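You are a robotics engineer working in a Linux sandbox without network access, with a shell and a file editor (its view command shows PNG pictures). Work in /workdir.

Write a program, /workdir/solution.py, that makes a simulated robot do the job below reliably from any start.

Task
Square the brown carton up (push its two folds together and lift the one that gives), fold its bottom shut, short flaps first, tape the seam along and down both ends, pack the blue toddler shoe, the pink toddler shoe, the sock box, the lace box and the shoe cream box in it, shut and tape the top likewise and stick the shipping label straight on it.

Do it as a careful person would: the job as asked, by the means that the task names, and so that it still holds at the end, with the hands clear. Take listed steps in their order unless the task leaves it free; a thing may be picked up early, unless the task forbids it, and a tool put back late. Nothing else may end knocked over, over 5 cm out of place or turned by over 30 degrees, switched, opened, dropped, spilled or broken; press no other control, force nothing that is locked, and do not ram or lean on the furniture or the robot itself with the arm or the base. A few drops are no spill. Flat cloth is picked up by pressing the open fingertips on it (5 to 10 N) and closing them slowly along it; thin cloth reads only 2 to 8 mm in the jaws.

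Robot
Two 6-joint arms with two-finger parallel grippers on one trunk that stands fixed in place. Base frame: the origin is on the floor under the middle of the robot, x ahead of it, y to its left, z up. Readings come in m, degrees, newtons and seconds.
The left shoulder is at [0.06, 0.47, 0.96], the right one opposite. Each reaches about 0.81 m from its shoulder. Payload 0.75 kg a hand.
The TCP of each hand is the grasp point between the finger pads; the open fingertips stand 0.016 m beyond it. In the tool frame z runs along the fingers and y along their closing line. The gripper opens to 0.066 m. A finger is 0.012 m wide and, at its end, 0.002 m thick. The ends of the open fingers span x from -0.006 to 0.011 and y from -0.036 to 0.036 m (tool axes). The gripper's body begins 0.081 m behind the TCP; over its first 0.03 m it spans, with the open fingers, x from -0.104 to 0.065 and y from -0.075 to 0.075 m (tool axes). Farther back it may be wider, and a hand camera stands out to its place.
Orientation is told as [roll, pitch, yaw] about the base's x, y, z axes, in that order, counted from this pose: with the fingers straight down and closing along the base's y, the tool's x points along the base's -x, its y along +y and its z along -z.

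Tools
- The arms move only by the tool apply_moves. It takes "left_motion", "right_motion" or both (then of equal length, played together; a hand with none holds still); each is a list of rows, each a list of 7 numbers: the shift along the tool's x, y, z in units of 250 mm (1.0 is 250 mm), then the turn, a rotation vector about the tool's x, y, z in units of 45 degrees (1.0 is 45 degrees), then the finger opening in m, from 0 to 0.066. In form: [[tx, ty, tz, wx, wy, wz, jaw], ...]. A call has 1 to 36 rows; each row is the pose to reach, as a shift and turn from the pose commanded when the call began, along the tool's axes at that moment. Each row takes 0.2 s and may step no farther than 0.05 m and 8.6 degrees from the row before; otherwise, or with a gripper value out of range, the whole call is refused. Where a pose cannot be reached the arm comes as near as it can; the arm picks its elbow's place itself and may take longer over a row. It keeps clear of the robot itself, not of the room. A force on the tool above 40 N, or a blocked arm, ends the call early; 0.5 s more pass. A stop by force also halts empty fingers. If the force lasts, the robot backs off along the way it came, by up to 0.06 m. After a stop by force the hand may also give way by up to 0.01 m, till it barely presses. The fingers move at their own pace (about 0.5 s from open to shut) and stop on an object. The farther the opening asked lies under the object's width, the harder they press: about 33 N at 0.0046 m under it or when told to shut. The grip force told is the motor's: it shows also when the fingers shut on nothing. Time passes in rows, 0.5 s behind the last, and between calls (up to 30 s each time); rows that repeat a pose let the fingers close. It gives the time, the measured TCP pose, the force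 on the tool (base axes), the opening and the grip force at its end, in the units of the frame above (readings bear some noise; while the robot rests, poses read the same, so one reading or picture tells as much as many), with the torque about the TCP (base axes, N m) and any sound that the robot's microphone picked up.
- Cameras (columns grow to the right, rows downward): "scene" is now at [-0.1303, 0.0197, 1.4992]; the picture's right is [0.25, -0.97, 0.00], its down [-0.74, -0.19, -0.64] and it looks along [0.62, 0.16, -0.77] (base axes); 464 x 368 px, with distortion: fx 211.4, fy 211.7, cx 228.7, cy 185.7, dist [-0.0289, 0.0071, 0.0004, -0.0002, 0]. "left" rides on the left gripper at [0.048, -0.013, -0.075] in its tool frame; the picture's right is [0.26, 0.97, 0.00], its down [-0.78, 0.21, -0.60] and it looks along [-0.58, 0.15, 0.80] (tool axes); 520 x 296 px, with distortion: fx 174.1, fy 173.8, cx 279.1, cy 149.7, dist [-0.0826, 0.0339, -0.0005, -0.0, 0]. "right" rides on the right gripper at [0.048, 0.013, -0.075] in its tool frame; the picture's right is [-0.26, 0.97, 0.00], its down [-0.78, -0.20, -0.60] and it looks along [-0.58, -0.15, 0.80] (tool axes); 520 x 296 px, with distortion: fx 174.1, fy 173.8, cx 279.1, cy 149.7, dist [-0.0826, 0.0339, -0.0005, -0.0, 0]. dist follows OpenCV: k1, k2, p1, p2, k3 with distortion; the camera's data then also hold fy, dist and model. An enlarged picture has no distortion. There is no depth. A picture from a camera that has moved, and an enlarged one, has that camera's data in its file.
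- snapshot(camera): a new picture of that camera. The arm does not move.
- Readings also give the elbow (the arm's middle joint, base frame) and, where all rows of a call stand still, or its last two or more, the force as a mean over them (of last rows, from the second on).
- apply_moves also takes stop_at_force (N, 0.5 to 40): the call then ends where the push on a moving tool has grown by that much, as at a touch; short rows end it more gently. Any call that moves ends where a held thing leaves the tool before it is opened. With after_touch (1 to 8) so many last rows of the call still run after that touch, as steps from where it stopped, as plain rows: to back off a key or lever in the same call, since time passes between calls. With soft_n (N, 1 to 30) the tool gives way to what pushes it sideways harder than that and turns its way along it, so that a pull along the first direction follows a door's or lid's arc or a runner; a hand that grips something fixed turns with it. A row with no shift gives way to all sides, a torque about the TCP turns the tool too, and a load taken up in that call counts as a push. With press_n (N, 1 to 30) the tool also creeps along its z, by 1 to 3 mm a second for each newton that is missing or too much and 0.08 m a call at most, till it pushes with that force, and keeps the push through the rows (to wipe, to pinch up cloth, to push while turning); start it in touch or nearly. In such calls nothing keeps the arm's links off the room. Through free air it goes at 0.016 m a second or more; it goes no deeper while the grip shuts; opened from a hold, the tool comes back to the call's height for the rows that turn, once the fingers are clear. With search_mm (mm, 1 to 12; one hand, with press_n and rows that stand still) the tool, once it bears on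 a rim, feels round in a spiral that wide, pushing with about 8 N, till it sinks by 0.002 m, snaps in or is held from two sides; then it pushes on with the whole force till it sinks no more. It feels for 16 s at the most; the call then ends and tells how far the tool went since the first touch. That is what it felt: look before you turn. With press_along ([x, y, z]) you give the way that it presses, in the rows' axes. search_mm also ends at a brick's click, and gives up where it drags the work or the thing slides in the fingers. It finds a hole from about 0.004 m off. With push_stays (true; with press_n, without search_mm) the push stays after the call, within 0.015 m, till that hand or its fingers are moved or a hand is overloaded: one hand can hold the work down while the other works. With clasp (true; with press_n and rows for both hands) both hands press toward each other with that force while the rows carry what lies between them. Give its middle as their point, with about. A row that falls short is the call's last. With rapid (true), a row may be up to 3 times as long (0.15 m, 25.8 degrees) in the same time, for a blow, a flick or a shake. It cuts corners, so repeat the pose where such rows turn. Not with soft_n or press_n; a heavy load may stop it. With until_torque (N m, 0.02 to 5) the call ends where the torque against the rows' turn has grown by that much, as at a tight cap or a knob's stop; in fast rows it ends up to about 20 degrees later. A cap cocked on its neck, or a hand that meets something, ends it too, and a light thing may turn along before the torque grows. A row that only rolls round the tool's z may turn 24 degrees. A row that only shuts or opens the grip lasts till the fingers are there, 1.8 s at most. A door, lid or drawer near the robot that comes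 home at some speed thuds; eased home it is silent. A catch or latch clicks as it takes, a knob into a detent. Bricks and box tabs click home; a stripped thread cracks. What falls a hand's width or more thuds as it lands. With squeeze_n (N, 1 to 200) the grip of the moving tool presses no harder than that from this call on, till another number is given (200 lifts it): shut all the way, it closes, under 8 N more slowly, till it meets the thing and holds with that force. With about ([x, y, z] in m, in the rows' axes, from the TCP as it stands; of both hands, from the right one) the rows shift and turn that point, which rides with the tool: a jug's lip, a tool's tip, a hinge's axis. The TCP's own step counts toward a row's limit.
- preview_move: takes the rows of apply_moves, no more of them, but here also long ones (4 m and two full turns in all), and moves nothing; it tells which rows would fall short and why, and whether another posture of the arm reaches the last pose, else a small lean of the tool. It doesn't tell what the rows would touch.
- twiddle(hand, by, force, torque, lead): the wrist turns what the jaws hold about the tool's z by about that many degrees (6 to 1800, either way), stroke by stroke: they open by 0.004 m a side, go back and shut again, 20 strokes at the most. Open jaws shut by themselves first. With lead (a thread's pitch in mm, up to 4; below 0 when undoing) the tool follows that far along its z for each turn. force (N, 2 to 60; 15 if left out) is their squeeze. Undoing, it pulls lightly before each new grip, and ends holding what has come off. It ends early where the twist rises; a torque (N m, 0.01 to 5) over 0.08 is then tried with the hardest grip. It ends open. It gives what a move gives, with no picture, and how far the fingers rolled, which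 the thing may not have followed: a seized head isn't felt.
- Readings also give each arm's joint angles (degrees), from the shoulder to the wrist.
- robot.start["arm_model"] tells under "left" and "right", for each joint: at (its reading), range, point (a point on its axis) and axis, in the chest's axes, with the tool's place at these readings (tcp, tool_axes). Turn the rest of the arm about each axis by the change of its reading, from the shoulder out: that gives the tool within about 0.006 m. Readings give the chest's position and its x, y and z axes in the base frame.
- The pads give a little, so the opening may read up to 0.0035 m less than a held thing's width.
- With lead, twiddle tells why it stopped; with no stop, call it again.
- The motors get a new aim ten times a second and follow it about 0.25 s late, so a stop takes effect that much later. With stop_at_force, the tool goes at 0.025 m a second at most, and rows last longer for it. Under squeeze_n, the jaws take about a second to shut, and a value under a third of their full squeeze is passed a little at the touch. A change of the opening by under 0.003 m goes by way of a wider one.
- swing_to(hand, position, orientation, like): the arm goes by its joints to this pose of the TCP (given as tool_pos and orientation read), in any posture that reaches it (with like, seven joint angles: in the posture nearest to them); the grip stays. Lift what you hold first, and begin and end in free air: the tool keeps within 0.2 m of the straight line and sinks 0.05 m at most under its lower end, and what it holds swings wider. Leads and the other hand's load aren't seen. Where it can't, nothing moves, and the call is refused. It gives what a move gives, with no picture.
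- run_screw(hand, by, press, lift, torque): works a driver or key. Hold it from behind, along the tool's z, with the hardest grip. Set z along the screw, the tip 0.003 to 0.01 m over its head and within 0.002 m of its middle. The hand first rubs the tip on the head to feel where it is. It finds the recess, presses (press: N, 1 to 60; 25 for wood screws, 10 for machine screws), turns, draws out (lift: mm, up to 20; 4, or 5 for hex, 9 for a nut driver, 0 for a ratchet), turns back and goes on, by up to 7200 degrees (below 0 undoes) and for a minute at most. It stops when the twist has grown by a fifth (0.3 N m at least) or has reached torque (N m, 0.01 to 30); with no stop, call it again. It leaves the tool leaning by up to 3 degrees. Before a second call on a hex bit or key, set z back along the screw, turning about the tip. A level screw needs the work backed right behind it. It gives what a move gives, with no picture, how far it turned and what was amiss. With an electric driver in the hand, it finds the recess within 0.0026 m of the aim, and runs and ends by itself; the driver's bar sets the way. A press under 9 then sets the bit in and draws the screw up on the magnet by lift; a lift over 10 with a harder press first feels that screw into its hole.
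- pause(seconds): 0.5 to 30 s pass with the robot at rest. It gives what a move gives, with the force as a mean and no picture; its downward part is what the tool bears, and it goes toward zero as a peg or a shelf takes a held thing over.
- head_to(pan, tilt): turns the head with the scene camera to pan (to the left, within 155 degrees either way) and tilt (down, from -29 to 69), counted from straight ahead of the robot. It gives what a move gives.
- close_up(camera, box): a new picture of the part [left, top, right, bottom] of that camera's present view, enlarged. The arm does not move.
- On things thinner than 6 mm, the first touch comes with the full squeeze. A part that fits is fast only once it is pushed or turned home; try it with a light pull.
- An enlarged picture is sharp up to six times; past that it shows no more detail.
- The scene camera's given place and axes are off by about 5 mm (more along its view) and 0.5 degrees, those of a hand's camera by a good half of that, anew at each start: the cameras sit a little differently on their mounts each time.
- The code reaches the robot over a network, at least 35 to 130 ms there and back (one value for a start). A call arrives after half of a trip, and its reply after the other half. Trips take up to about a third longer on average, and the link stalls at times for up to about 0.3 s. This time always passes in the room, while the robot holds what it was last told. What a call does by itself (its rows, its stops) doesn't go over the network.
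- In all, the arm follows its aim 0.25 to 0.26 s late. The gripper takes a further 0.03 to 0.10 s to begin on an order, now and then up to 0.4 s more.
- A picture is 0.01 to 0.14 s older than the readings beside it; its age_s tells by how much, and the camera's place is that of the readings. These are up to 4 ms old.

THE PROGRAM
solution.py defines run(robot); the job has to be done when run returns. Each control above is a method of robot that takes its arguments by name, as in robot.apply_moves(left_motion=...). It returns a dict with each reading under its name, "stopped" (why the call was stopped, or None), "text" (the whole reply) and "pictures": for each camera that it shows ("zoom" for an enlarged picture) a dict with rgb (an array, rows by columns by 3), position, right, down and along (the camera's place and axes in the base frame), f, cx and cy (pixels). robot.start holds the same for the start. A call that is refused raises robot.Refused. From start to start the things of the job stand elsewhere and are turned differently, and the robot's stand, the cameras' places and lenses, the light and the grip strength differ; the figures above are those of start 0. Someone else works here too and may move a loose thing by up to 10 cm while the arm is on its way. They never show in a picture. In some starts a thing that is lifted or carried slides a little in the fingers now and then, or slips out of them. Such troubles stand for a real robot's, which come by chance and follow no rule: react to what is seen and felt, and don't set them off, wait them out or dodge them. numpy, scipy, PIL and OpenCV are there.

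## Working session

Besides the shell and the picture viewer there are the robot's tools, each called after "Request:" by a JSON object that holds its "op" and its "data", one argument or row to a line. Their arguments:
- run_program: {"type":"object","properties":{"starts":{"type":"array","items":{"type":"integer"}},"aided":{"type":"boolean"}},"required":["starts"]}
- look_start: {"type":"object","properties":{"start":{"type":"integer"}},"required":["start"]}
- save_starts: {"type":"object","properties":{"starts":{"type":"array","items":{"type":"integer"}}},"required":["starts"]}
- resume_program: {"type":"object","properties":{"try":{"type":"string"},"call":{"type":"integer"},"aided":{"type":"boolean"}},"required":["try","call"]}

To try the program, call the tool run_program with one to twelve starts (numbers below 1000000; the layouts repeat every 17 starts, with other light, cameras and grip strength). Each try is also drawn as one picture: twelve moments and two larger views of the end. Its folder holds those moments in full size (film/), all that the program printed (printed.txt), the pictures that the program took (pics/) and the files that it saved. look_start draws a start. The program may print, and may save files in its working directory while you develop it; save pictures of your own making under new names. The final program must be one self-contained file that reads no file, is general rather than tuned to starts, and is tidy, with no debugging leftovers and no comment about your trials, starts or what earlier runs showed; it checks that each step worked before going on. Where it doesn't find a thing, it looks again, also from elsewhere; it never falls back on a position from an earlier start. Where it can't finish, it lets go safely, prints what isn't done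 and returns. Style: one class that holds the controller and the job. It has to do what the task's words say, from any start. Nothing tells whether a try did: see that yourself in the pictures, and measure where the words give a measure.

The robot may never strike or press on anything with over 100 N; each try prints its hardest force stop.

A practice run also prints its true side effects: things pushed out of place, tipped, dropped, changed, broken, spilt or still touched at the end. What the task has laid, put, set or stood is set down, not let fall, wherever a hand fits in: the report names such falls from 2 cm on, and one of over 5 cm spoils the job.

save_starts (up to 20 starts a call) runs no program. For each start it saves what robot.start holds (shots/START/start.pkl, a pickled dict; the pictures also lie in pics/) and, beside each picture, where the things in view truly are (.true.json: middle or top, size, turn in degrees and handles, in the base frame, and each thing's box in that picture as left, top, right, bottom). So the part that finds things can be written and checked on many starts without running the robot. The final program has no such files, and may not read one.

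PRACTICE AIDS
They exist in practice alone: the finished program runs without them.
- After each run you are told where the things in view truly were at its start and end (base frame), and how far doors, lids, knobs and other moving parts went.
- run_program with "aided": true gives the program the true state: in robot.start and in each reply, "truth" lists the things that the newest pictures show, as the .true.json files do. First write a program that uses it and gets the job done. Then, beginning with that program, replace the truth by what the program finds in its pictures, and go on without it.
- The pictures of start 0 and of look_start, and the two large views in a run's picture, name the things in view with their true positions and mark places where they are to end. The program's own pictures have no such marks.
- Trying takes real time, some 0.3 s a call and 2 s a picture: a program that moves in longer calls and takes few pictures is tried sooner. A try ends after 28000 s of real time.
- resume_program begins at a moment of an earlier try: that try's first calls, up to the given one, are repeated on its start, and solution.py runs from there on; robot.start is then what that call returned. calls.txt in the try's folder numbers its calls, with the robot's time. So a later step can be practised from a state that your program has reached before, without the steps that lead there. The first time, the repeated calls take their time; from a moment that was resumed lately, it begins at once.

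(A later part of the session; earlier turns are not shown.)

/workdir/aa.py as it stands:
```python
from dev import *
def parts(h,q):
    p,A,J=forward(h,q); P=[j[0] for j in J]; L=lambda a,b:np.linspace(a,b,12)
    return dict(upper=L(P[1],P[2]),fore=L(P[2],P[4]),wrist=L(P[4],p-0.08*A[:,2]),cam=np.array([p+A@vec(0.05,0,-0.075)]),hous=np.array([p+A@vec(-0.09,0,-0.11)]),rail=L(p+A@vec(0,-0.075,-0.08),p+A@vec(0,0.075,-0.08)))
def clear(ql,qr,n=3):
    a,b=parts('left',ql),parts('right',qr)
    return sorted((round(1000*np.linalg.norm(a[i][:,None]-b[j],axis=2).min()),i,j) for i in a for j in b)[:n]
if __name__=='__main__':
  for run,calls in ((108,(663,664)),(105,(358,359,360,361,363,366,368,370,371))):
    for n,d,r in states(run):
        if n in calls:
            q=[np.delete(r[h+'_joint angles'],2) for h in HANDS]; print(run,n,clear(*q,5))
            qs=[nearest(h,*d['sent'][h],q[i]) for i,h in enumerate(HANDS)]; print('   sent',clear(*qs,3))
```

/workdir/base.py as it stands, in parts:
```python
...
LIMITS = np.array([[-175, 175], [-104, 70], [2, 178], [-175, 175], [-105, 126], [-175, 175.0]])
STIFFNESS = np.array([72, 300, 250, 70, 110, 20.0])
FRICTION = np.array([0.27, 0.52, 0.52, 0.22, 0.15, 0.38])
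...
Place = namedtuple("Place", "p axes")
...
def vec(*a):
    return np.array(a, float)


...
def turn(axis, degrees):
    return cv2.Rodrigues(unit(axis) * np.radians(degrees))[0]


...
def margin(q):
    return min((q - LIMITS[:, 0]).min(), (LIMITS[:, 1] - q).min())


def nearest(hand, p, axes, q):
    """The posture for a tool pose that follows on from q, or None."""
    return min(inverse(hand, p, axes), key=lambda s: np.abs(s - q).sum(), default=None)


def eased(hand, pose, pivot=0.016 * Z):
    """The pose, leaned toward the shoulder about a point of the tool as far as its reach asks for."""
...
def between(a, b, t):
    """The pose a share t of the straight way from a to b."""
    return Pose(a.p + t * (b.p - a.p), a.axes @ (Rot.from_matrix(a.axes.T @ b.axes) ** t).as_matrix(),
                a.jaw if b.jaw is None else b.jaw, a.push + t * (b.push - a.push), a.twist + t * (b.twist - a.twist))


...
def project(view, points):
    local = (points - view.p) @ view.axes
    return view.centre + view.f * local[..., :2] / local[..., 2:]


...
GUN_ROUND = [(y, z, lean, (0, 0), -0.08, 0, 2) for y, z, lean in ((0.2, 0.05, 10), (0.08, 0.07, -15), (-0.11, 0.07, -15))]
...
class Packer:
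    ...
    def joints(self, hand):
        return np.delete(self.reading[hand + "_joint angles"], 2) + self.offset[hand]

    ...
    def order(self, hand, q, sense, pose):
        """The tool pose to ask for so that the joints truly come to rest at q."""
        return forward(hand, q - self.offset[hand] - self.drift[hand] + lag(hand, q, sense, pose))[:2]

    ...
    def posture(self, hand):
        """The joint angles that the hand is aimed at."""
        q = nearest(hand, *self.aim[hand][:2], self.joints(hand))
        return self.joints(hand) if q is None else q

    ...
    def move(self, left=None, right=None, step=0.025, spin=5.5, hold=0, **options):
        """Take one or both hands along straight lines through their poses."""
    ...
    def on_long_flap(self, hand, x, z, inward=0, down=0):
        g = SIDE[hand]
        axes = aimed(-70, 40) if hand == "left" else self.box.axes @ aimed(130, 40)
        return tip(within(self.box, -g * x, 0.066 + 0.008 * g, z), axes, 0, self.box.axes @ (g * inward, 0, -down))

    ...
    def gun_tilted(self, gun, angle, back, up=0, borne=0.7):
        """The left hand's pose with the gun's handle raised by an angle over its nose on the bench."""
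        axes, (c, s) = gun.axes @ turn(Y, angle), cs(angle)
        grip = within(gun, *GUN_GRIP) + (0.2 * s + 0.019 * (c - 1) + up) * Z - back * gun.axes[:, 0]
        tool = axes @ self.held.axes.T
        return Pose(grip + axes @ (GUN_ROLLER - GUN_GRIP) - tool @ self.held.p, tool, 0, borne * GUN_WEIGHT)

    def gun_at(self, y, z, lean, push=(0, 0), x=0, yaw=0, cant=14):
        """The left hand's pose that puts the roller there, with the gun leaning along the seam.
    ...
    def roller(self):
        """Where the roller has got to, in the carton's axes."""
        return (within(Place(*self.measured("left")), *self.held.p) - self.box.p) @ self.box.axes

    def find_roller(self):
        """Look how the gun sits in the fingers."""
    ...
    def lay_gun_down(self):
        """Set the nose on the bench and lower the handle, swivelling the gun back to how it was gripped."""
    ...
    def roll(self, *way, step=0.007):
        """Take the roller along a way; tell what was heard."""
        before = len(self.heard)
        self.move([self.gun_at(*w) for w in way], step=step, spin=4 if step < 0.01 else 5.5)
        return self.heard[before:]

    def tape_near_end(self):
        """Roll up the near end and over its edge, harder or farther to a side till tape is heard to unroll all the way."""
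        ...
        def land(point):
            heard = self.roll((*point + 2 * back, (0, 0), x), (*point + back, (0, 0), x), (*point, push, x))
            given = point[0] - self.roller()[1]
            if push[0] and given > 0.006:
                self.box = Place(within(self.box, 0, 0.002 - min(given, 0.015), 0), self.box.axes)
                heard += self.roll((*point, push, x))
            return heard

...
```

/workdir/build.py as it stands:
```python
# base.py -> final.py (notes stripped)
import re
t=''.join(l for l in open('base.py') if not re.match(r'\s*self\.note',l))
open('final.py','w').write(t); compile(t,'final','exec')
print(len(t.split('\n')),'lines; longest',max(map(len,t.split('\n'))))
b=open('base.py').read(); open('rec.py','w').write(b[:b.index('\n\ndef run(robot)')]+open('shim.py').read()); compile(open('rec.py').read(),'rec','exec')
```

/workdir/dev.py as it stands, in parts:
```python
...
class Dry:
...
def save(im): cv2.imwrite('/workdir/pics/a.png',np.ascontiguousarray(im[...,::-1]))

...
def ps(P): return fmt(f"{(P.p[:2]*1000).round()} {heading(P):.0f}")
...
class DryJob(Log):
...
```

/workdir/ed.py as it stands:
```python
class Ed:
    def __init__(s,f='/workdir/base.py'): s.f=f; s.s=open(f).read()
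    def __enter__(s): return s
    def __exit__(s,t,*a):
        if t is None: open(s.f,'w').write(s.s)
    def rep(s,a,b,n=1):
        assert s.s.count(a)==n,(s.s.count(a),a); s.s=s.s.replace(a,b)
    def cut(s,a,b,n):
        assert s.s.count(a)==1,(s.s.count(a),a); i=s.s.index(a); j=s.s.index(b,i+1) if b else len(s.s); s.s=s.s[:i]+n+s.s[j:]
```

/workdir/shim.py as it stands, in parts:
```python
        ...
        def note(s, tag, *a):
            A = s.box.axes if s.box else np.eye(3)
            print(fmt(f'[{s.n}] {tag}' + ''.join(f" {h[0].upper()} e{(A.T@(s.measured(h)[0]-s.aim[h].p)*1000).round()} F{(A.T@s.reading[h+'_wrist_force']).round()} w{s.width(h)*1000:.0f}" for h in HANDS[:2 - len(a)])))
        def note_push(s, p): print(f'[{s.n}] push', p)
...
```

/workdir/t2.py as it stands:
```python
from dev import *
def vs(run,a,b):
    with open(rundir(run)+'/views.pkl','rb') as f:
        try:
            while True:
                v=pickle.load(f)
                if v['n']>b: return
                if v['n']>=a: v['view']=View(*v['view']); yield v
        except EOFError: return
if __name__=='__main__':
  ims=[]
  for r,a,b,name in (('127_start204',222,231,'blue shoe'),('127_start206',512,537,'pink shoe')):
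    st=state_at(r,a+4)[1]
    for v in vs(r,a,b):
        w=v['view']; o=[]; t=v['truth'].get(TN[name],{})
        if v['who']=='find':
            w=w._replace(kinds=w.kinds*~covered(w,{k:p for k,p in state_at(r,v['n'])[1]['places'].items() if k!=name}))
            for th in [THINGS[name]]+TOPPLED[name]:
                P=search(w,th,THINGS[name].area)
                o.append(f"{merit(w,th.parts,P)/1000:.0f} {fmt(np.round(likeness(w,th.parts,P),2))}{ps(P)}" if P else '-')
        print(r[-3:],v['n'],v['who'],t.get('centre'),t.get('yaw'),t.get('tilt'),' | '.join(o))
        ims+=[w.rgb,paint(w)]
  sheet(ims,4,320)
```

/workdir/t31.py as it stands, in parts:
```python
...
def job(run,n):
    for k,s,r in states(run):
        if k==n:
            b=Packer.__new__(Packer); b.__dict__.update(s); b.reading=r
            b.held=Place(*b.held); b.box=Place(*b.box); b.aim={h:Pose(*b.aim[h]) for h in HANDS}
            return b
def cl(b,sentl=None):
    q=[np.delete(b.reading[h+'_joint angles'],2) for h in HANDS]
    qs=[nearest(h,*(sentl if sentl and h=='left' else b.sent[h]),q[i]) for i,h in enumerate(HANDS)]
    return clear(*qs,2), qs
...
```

```bash
cd /workdir && export OMP_NUM_THREADS=1 && for s in 274 276 280 282 283 286 287; do echo $s $(grep -E "seek|end L|push|parted|^== 14" runs/129_start$s/log.txt | sed 's/ F\[.*//; s/\[[0-9]*\] //; s/ L e/ /' | tr '\n' '|' | cut -c1-700); done; sed -n 1533p base.py; grep -B6 "tape has parted" runs/129_start287/log.txt | cut -c1-120; grep -B3 -A1 "^STOP 701" runs/129_start279/log.txt | cut -c1-150; cat > t39.py <<'E'
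from t31h import *
b=job('129_start284',531); gun=Place(*b.places['tape gun']); print(ps(gun),b.joints('left').round())
for a in (70,62,55,50,45,38,25):
    pose=b.gun_tilted(gun,a,0.047,0.05,1); q=b.posture('left'); A=b.aim['left']; ok=True
    for t in np.linspace(0,1,25)[1:]:
        P=eased('left',between(A,pose,t)); q2=nearest('left',P.p,P.axes,q)
        if q2 is None or margin(q2)<3: ok=False; break
        q=q2
    print(a,ok,round(t,2),q.round(),q2 is not None and q2.round())
print(LIMITS.T)
b=job('129_start288',996)
for y in (-0.072,-0.062):
  for x in (-0.005,0.016):
    pose=b.gun_at(y,0.016,-18,(0,-8.5),x); q=nearest('left',pose.p,pose.axes,b.joints('left')); print(y,x,cl(b,b.order('left',q,b.sense['left'],pose))[0])
E
sed -n '1,13p' t31.py > t31h.py; python t39.py
```

```text
274 r push 9.5|push 10.5|push 11.5|push 11.5|push 11.5|push 11.5|r r r push 8.5|r seek -0.005 [-3 -4 -5]|seek -0.015 [-1 -3 -6]|r r end [-4 -4 -6]|r r r rr r r end [1 -5 0]|r r end [0 -1 3]|== 14 @736|r r push 10.5|r seek -0.005 [-4 -6 -2]|seek -0.015 [-3 -3 -3]|r r end [-3 -7 -3]|r r r r rr end [-2 -5 1]|end [2 5 0]|
276 r r r push 7.5|rr r end [-2 -3 -4]|r r r seek -0.005 [0 -3 0]|r r r r end [-1 4 -8]|r r end [3 -2 4]|== 14 @648|r r push 9.5|r r r end [-5 -5 -6]|r r r r seek -0.005 [-1 -3 -2]|r r r r end [-3 -1 -2]|r r end [2 1 1]|
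280 r r r push 11.5|r r seek -0.005 [-2 -4 -4]|seek -0.015 [-3 -4 -5]|r r end [-3 -6 -4]|r r r seek 0.006 [1 -3 4]|seek -0.004 [1 -5 3]|r r r end [1 -4 3]|r r end [4 -2 1]|== 14 @623|r r push 11.5|r r r end [-5 -6 -7]|r r r r rr r r end [-2 -2 2]|r r end [2 1 -0]|
282 r r r push 7.5|r r r end [-4 -6 -6]|rr r r r r r end [-1 4 -5]|r r end [4 -2 2]|== 14 @621|r r push 10.5|seek -0.005 [-4 -6 -6]|seek -0.015 [-3 -5 -7]|r end [-2 -3 -7]|r r r r r r end [-1 -2 2]|r r end [2 2 2]|
283 r r r push 7.5|r r end [-1 -3 -8]|r r r seek -0.005 [-2 -3 -4]|r r r end [-0 0 -13]|r r end [3 -3 2]|== 14 @643|r r push 7.5|r end [-4 -3 -10]|r r r r r r end [-2 -0 -5]|end [3 -3 1]|
286 r r r r push 7.5|r r end [-3 -3 -6]|r r r r r end [-0 3 -9]|r r end [4 -4 1]|== 14 @595|r r push 7.5|rr r end [-3 -4 -7]|r r r r r seek -0.005 [-3 22 -14]|r end [-1 19 -9]|r r end [6 -1 6]|
287 r r r push 7.5|seek -0.005 [-1 -2 -1]|r r end [-1 -3 -1]|Could not shut and tape its bottom: the tape has parted|r r r push 9.5|r r end [-3 -5 -0]|rr r r r rr r end [0 -5 -1]|r r end [3 -3 1]|== 14 @698|r push 9.5|r r push 10.5|r r end [-6 -7 -4]|r r r r r r rr end [-2 -1 0]|r r end [2 1 1]|
        self.move(self.gun_tilted(gun, 70, 0.047, 0.05, 1))
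 glance [-0 -1] 3 [0.8 0.05]
r r r [398] push 7.5
[401] seek -0.005 L e[-1 -2 -1] F[3 -4 6] w22
!! 402 heard snap, rip
r r [404] end L e[-1 -3 -1] F[2 -4 6] w22
[406] FAIL ['seal:1649', 'lay_strip:1621', 'press_on:1601']
Could not shut and tape its bottom: the tape has parted
[692] astride L e[2 1 3] F[-3 2 24] w63 R e[2 2 3] F[-1 2 9] w0
[693] rolled L e[5 1 4] F[-4 -3 19] w64 R e[2 2 3] F[0 1 10] w0
[699] level L e[5 2 4] F[-4 -4 20] w64 R e[15 1 -0] F[9 -1 3] w0
STOP 701 stopped in row 10 (right hand): the force on the tool passed its limit at 41 N (the readin
[701] FAIL ['seal:1647', 'shut:1397', 'fold_all_flaps:1379', 'fold_long_flaps:1340', 'move:633']
[502 548] 32 [  6. -20. 105.  51.  52. -49.]
70 False 0.96 [ -10.   24.   70.   26.  123. -143.] [ -10.   25.   70.   22.  123. -148.]
62 True 1.0 [  -8.   20.   77.   15.  114. -153.] [  -8.   20.   77.   15.  114. -153.]
55 True 1.0 [  -7.   16.   84.   12.  105. -154.] [  -7.   16.   84.   12.  105. -154.]
50 True 1.0 [  -5.   12.   89.   10.   99. -153.] [  -5.   12.   89.   10.   99. -153.]
45 True 1.0 [  -4.    9.   95.    8.   91. -153.] [  -4.    9.   95.    8.   91. -153.]
38 True 1.0 [  -2.    6.  103.    5.   81. -151.] [  -2.    6.  103.    5.   81. -151.]
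25 True 1.0 [   2.    1.  117.   -2.   60. -144.] [   2.    1.  117.   -2.   60. -144.]
[[-175. -104.    2. -175. -105. -175.]
 [ 175.   70.  178.  175.  126.  175.]]
-0.072 -0.005 [(165, 'rail', 'fore'), (189, 'rail', 'upper')]
-0.072 0.016 [(145, 'rail', 'fore'), (175, 'rail', 'upper')]
-0.062 -0.005 [(168, 'rail', 'fore'), (195, 'cam', 'rail')]
-0.062 0.016 [(148, 'rail', 'fore'), (182, 'wrist', 'fore')]
```

```bash
cd /workdir && export OMP_NUM_THREADS=1 && cat > t40.py <<'E'
from dev import *
import t2
ims=[]
for run,a,b in (('129_start288',390,395),('129_start288',835,846),('129_start288',975,985),('128_start238',470,490)):
    v=[v for v in t2.vs(run,a,b) if v['who']=='find_box'][-1]; w=v['view']; box=Place(*v['box'])
    c=project(w,box.p[None])[0].astype(int); H=w.rgb.shape[1]//4
    img=w.rgb[max(0,c[1]-H):c[1]+int(H*.7),max(0,c[0]-H):c[0]+H+H//8]; print(run,v['n'],w.rgb.shape)
    ims.append(cv2.resize(img,(560,448),interpolation=cv2.INTER_CUBIC))
from PIL import Image
Image.fromarray(np.vstack([np.hstack(ims[i:i+2]) for i in (0,2)])).save('pics/a.png')
E
python t40.py; grep -E "^\[(8[01][0-9]|82[0-9])\]" runs/129_start288/log.txt | cut -c1-100
```

```text
129_start288 393 (374, 464, 3)
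129_start288 842 (374, 464, 3)
129_start288 981 (374, 464, 3)
128_start238 487 (374, 464, 3)
[800] shorts L e[-3 -5 -3] F[2 -3 6] w0 R e[-2 0 -1] F[1 4 7] w0
[805] astride L e[0 1 2] F[-3 0 22] w63 R e[-2 -0 -1] F[0 3 6] w0
[806] rolled L e[4 2 1] F[-3 -3 18] w64 R e[-2 -0 -1] F[1 2 6] w0
[812] level L e[4 3 1] F[-2 -3 18] w64 R e[-2 1 0] F[7 -1 3] w0
[813] long L e[5 3 0] F[-2 -3 17] w64 R e[-8 2 8] F[1 5 16] w0
[815] out L e[2 1 0] F[0 -0 -2] w66 R e[-7 1 7] F[-1 1 16] w0
[820] level L e[-0 1 -3] F[-6 1 2] w0 R e[-6 1 8] F[-1 1 17] w0
[821] long L e[5 0 7] F[-0 -1 22] w0 R e[-6 1 8] F[-1 -0 16] w0
[823] held L e[1 -2 1] F[3 1 0] w0 R e[2 1 12] F[1 1 22] w66
```

View /workdir/pics/a.png

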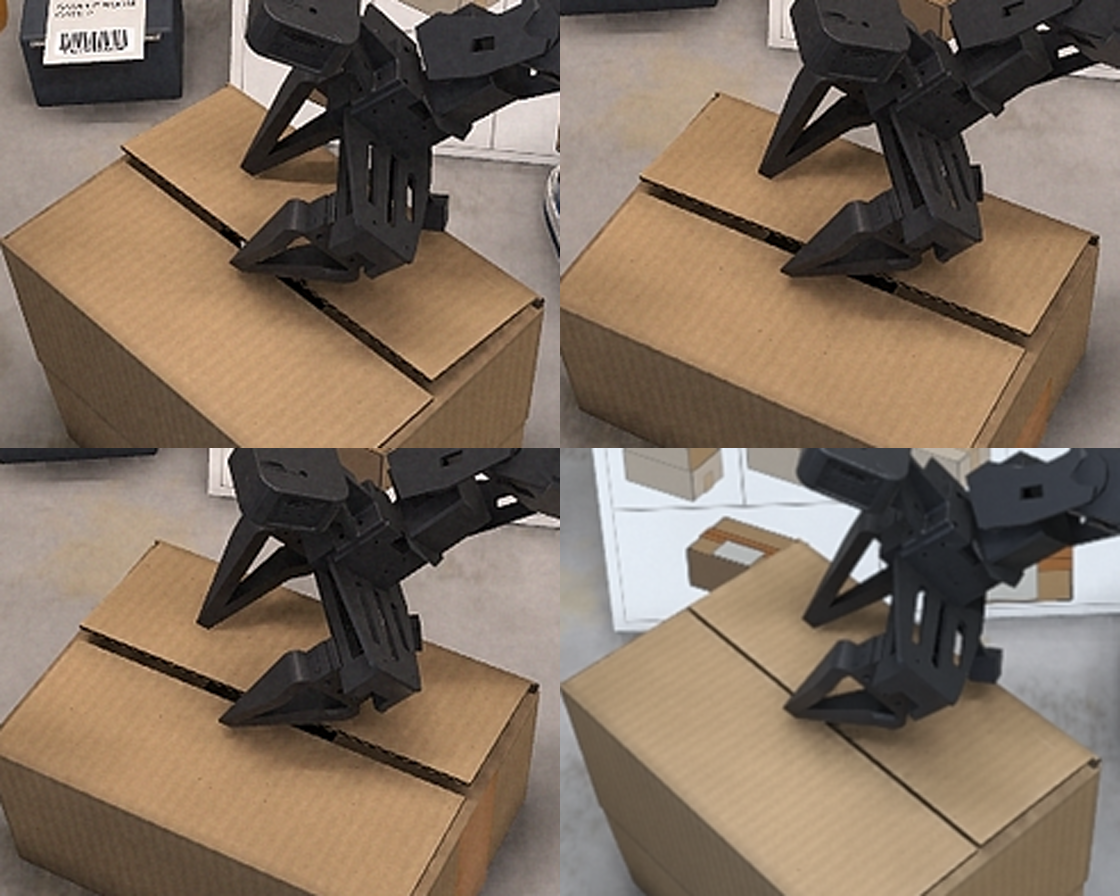

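```bash
cd /workdir && export OMP_NUM_THREADS=1 && cp base.py base_r129.py && cat > e43.py <<'E'
from ed import Ed
with Ed() as e:
    e.rep('''        self.move([self.on_long_flap("left", x, z) for x, z in ((0.035, 0.02), (0.1, 0.12))])
        self.note("held")
''','''        self.move([self.on_long_flap("left", x, z) for x, z in ((0.035, 0.02), (0.1, 0.12))])
        self.level_hand()
        self.note("held")

    def level_hand(self):
        """Roll the hand that stands astride the seam till its far finger bears too; tape takes only on flaps that lie flat."""
        for _ in range(4):
            axes = self.aim["right"].axes
            if np.cross(Z, self.reading["right_wrist_torque"]) @ axes[:, 1] > 0.22:
                self.move(right=self.aim["right"]._replace(axes=axes @ turn(Z, 3.5)), hold=1)
''')
    e.cut("    def tape_near_end(self):","        def land(point):",'''    def tape_near_end(self):
        """Roll up the near end, harder and to either side till tape is heard to unroll all the way; tell where it did."""
        def up_to(z, out=0):
            force, drift, step = (0, 0.003, 0.025) if out else (push, 0, 0.007)
            return self.roll((-0.141 - out, z, -9, (force, 0), x + drift, -7, push - 3.5 + 250 * max(0, x + 0.004)), step=step)

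        def moment():
            return -self.box.axes[:, 0] @ self.reading["left_wrist_torque"]

        self.roll((0.165, 0.035, 28), step=0.025)
        self.find_roller()
        self.roll(*GUN_ROUND, step=0.025)
        push, x = 7.5, -0.004
        low = up_to(0.04, 0.024)
        for x in (0, 0.012, -0.017) if self.tries % 2 else (-0.004, 0.005, -0.011):
            low += up_to(-0.051, 0.013) + up_to(-0.048)
            while moment() < 0.97 and push < 11:
                push += 1
                low += up_to(-0.048)
            sag = np.clip(-0.053 - self.roller()[2], 0, 0.008)
            low += up_to(sag - 0.03)
            high = up_to(sag - 0.011) + up_to(sag + 0.007)
            self.note_push(push)
            if "rip" in low and "rip" in high and "snap" not in high:
                return x
            up_to(self.roller()[2], 0.015)
            push = min(push + 1, 11.5)
        up_to(0.04, 0.024)
        self.roll(*GUN_ROUND[::-1], step=0.025)
        raise RuntimeError("the tape does not stick")

    def tape_near_edge(self, start):
        """Lift the tape over the edge and dab it down behind it, till it is heard to take; tell how far aside and inward."""
        self.roll((-0.138, 0.044, -15, (0, 0), start))
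        self.heard = ""
        dabs = vec((0, 0), (0.009, 0.01), (-0.009, 0.005)) + (start / 2 - 0.001, 0)
        for x, y in dabs:
            touch = ((0.04, 0), (0.024, 0), (0.016, 8.5), (0.038, 0))
            if "rip" in self.roll(*[(y - 0.112, z, -15, (0, -force), x) for z, force in touch]):
                return x, y
            self.note("dab", self.box)
        return dabs[0]

    def press_on(self, way, push, x, side=-1):
        """Roll through (y, z, lean), again a little to either side where no tape unrolls; tell where the seam was found."""
''')
    e.rep("for aside in (-0.01, 0.021, -0.031):","for aside in side * vec(0.01, -0.021, 0.031):")
    e.rep('''        x = self.press_on([vec(-0.099, 0.016, -15), vec(-0.072, 0.016, -18)], (0, -8.5), self.tape_near_end())
''','''        x, inward = self.tape_near_edge(self.tape_near_end())
        x = self.press_on([vec(inward - 0.099, 0.016, -15), vec(inward / 2 - 0.072, 0.016, -18)], (0, -8.5), x, side=1)
''')
    e.rep("(0.12, 0.016, 22), 6), (0, -8.5), x)","(0.12, 0.016, 22), 6), (0, -8.5), 0.7 * x - 0.003)")
    e.rep("self.move(self.gun_tilted(gun, 70, 0.047, 0.05, 1))","self.move(self.gun_tilted(gun, 70 if np.linalg.norm(self.held.p) < 0.21 else 60, 0.047, 0.05, 1))")
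E
python e43.py; python build.py; timeout 100 python dryall.py 2 7 12 16; cat > t41.py <<'E'
from t31h import *
for n in (500,531):
    b=job('129_start284',n); s=dict(b.__dict__)
    d=DryJob(Dry(12,b.reading)); rb=d.robot; d.__dict__.update(s); d.robot=rb; d.reading=rb.start; d.places={k:Place(*v) for k,v in d.places.items()}
    d.find_roller=lambda:None
    try: d.lay_gun_down(); print(n,'laid')
    except Exception as e:
        import traceback; print(n,e,[f'{x.name}:{x.lineno}' for x in traceback.extract_tb(e.__traceback__)])
for run,n in (('129_start288',823),('129_start288',359),('129_start278',639),('129_start275',696),('129_start276',393)):
    b=job(run,n); print(run,round(np.cross(Z,b.reading['right_wrist_torque'])@b.aim['right'].axes[:,1],2),(b.aim['right'].axes@turn(Z,7))[:,1]@b.box.axes)
b=job('128_start241',714)
for x,push in ((-0.004,7.5),(0.005,8.5),(0.012,8.5),(0.012,11.5),(0,7.5)):
    pose=b.gun_at(-0.141,-0.048,-9,(push,0),x,-7,push-3.5+250*max(0,x+0.004)); q=nearest('left',pose.p,pose.axes,b.joints('left')); print(x,push,cl(b,b.order('left',q,b.sense['left'],pose))[0][0])
print(STIFFNESS,FRICTION)
E
python t41.py
```

```text
1784 lines; longest 145
dry done
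500 laid
531 laid
Traceback (most recent call last):
  File "/workdir/t41.py", line 10, in <module>
    b=job(run,n); print(run,round(np.cross(Z,b.reading['right_wrist_torque'])@b.aim['right'].axes[:,1],2),(b.aim['right'].axes@turn(Z,7))[:,1]@b.box.axes)
  File "/workdir/t31h.py", line 8, in job
    b.held=Place(*b.held); b.box=Place(*b.box); b.aim={h:Pose(*b.aim[h]) for h in HANDS}
           ~~~~~^^^^^^^^^
TypeError: base.Place() argument after * must be an iterable, not NoneType
```

```bash
cd /workdir && export OMP_NUM_THREADS=1 && sed -i 's/b.held=Place(\*b.held)/b.held=b.held and Place(*b.held)/' t31h.py && python t41.py; cat build.py; grep -n "note\|print(" final.py; python -m pyflakes final.py 2>/dev/null; grep -n "#" final.py | cut -c1-150
```

```text
500 laid
531 laid
129_start288 0.44 [-0.822 -0.565  0.074]
129_start288 0.49 [-0.801 -0.591  0.093]
129_start278 -0.41 [-0.805 -0.586  0.093]
129_start275 0.35 [-0.815 -0.573  0.084]
129_start276 0.07 [-0.757 -0.647  0.093]
-0.004 7.5 (113, 'rail', 'fore')
0.005 8.5 (116, 'rail', 'fore')
0.012 8.5 (116, 'rail', 'fore')
0.012 11.5 (122, 'rail', 'fore')
0 7.5 (113, 'rail', 'fore')
[ 72. 300. 250.  70. 110.  20.] [0.27 0.52 0.52 0.22 0.15 0.38]
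# base.py -> final.py (notes stripped)
import re
t=''.join(l for l in open('base.py') if not re.match(r'\s*self\.note',l))
open('final.py','w').write(t); compile(t,'final','exec')
print(len(t.split('\n')),'lines; longest',max(map(len,t.split('\n'))))
b=open('base.py').read(); open('rec.py','w').write(b[:b.index('\n\ndef run(robot)')]+open('shim.py').read()); compile(open('rec.py').read(),'rec','exec')
385:def footprint(place, body, rim=0):
434:    points = np.vstack([footprint(place, body) + body[-1, 2] * Z for body in GOODS[name].bodies])
442:        outline = np.vstack([footprint(places[name], b, 0.012) + z * Z for b in GOODS[name].bodies for z in b[:2, 2]])
806:        rays = np.linspace(footprint(place, GOODS[name].bodies[0], -0.01), self.scene.p, 50)
995:            rim = footprint(place, body, 0.015)
1002:        return places, np.array(costs), np.array([footprint(place, body)[::2] + 0.01 * Z for place in places])
1771:                print(f"Could not {words}: {trouble}")
1779:        print("Not done: " + ", ".join(step[0] for step in steps) if steps else "The carton is packed, taped and labelled.")
21:DECK = 0.183, 0.835  # front edge and height of the robot's own deck
23:# Points on the open hand in tool axes: fingers, rail, hand camera, the housing opposite and the wrist.
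29:# Where a hand is to be, how wide its jaws are, and the force with which it pushes there.
31:# A thing's reference point and axes.
33:# A picture with its camera's place, axes, focal length and centre, and the kind of each pixel.
204:# Kinds of pixel: ranges of hue, saturation and brightness against the bench. Later ones go first.
212:# A convex piece of a thing: the kinds of pixel that speak for it, those that say nothing, and its weight.
390:# What to look for: a telling colour, the parts, the blocks that it fills, where it is gripped, the height of its place, the width
391:# of a close-up, the area where it can be, how far it can be turned and its least likeness. A good's x runs along its length.
413:# The other ways in which things can come to lie when they fall.
417:# Where the carton stands while its bottom is taped, while it is packed, while its top is taped and at the end.
422:# The tape gun's axes run to its nose, toward its roll and out of the side that lies up.
427:# The way from beside the far end of the carton round the right hand to its near end, as gun_at takes it.
551:    # ---- arms ----
689:    # ---- camera ----
777:    # ---- finding ----
892:    # ---- goods ----
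1095:    # ---- carton ----
1096:    # A standing carton's place is the middle of its shut top; y runs along the seam, away from the right arm.
1286:    # ---- flaps ----
1391:    # ---- tape ----
1641:    # ---- label ----
1714:    # ---- the job ----
```

```bash
cd /workdir && cp final.py solution.py && python -c "import solution; print(solution.Packer, solution.run)"
```

```text
<class 'solution.Packer'> <function run at 0x7f179152b7e0>
```

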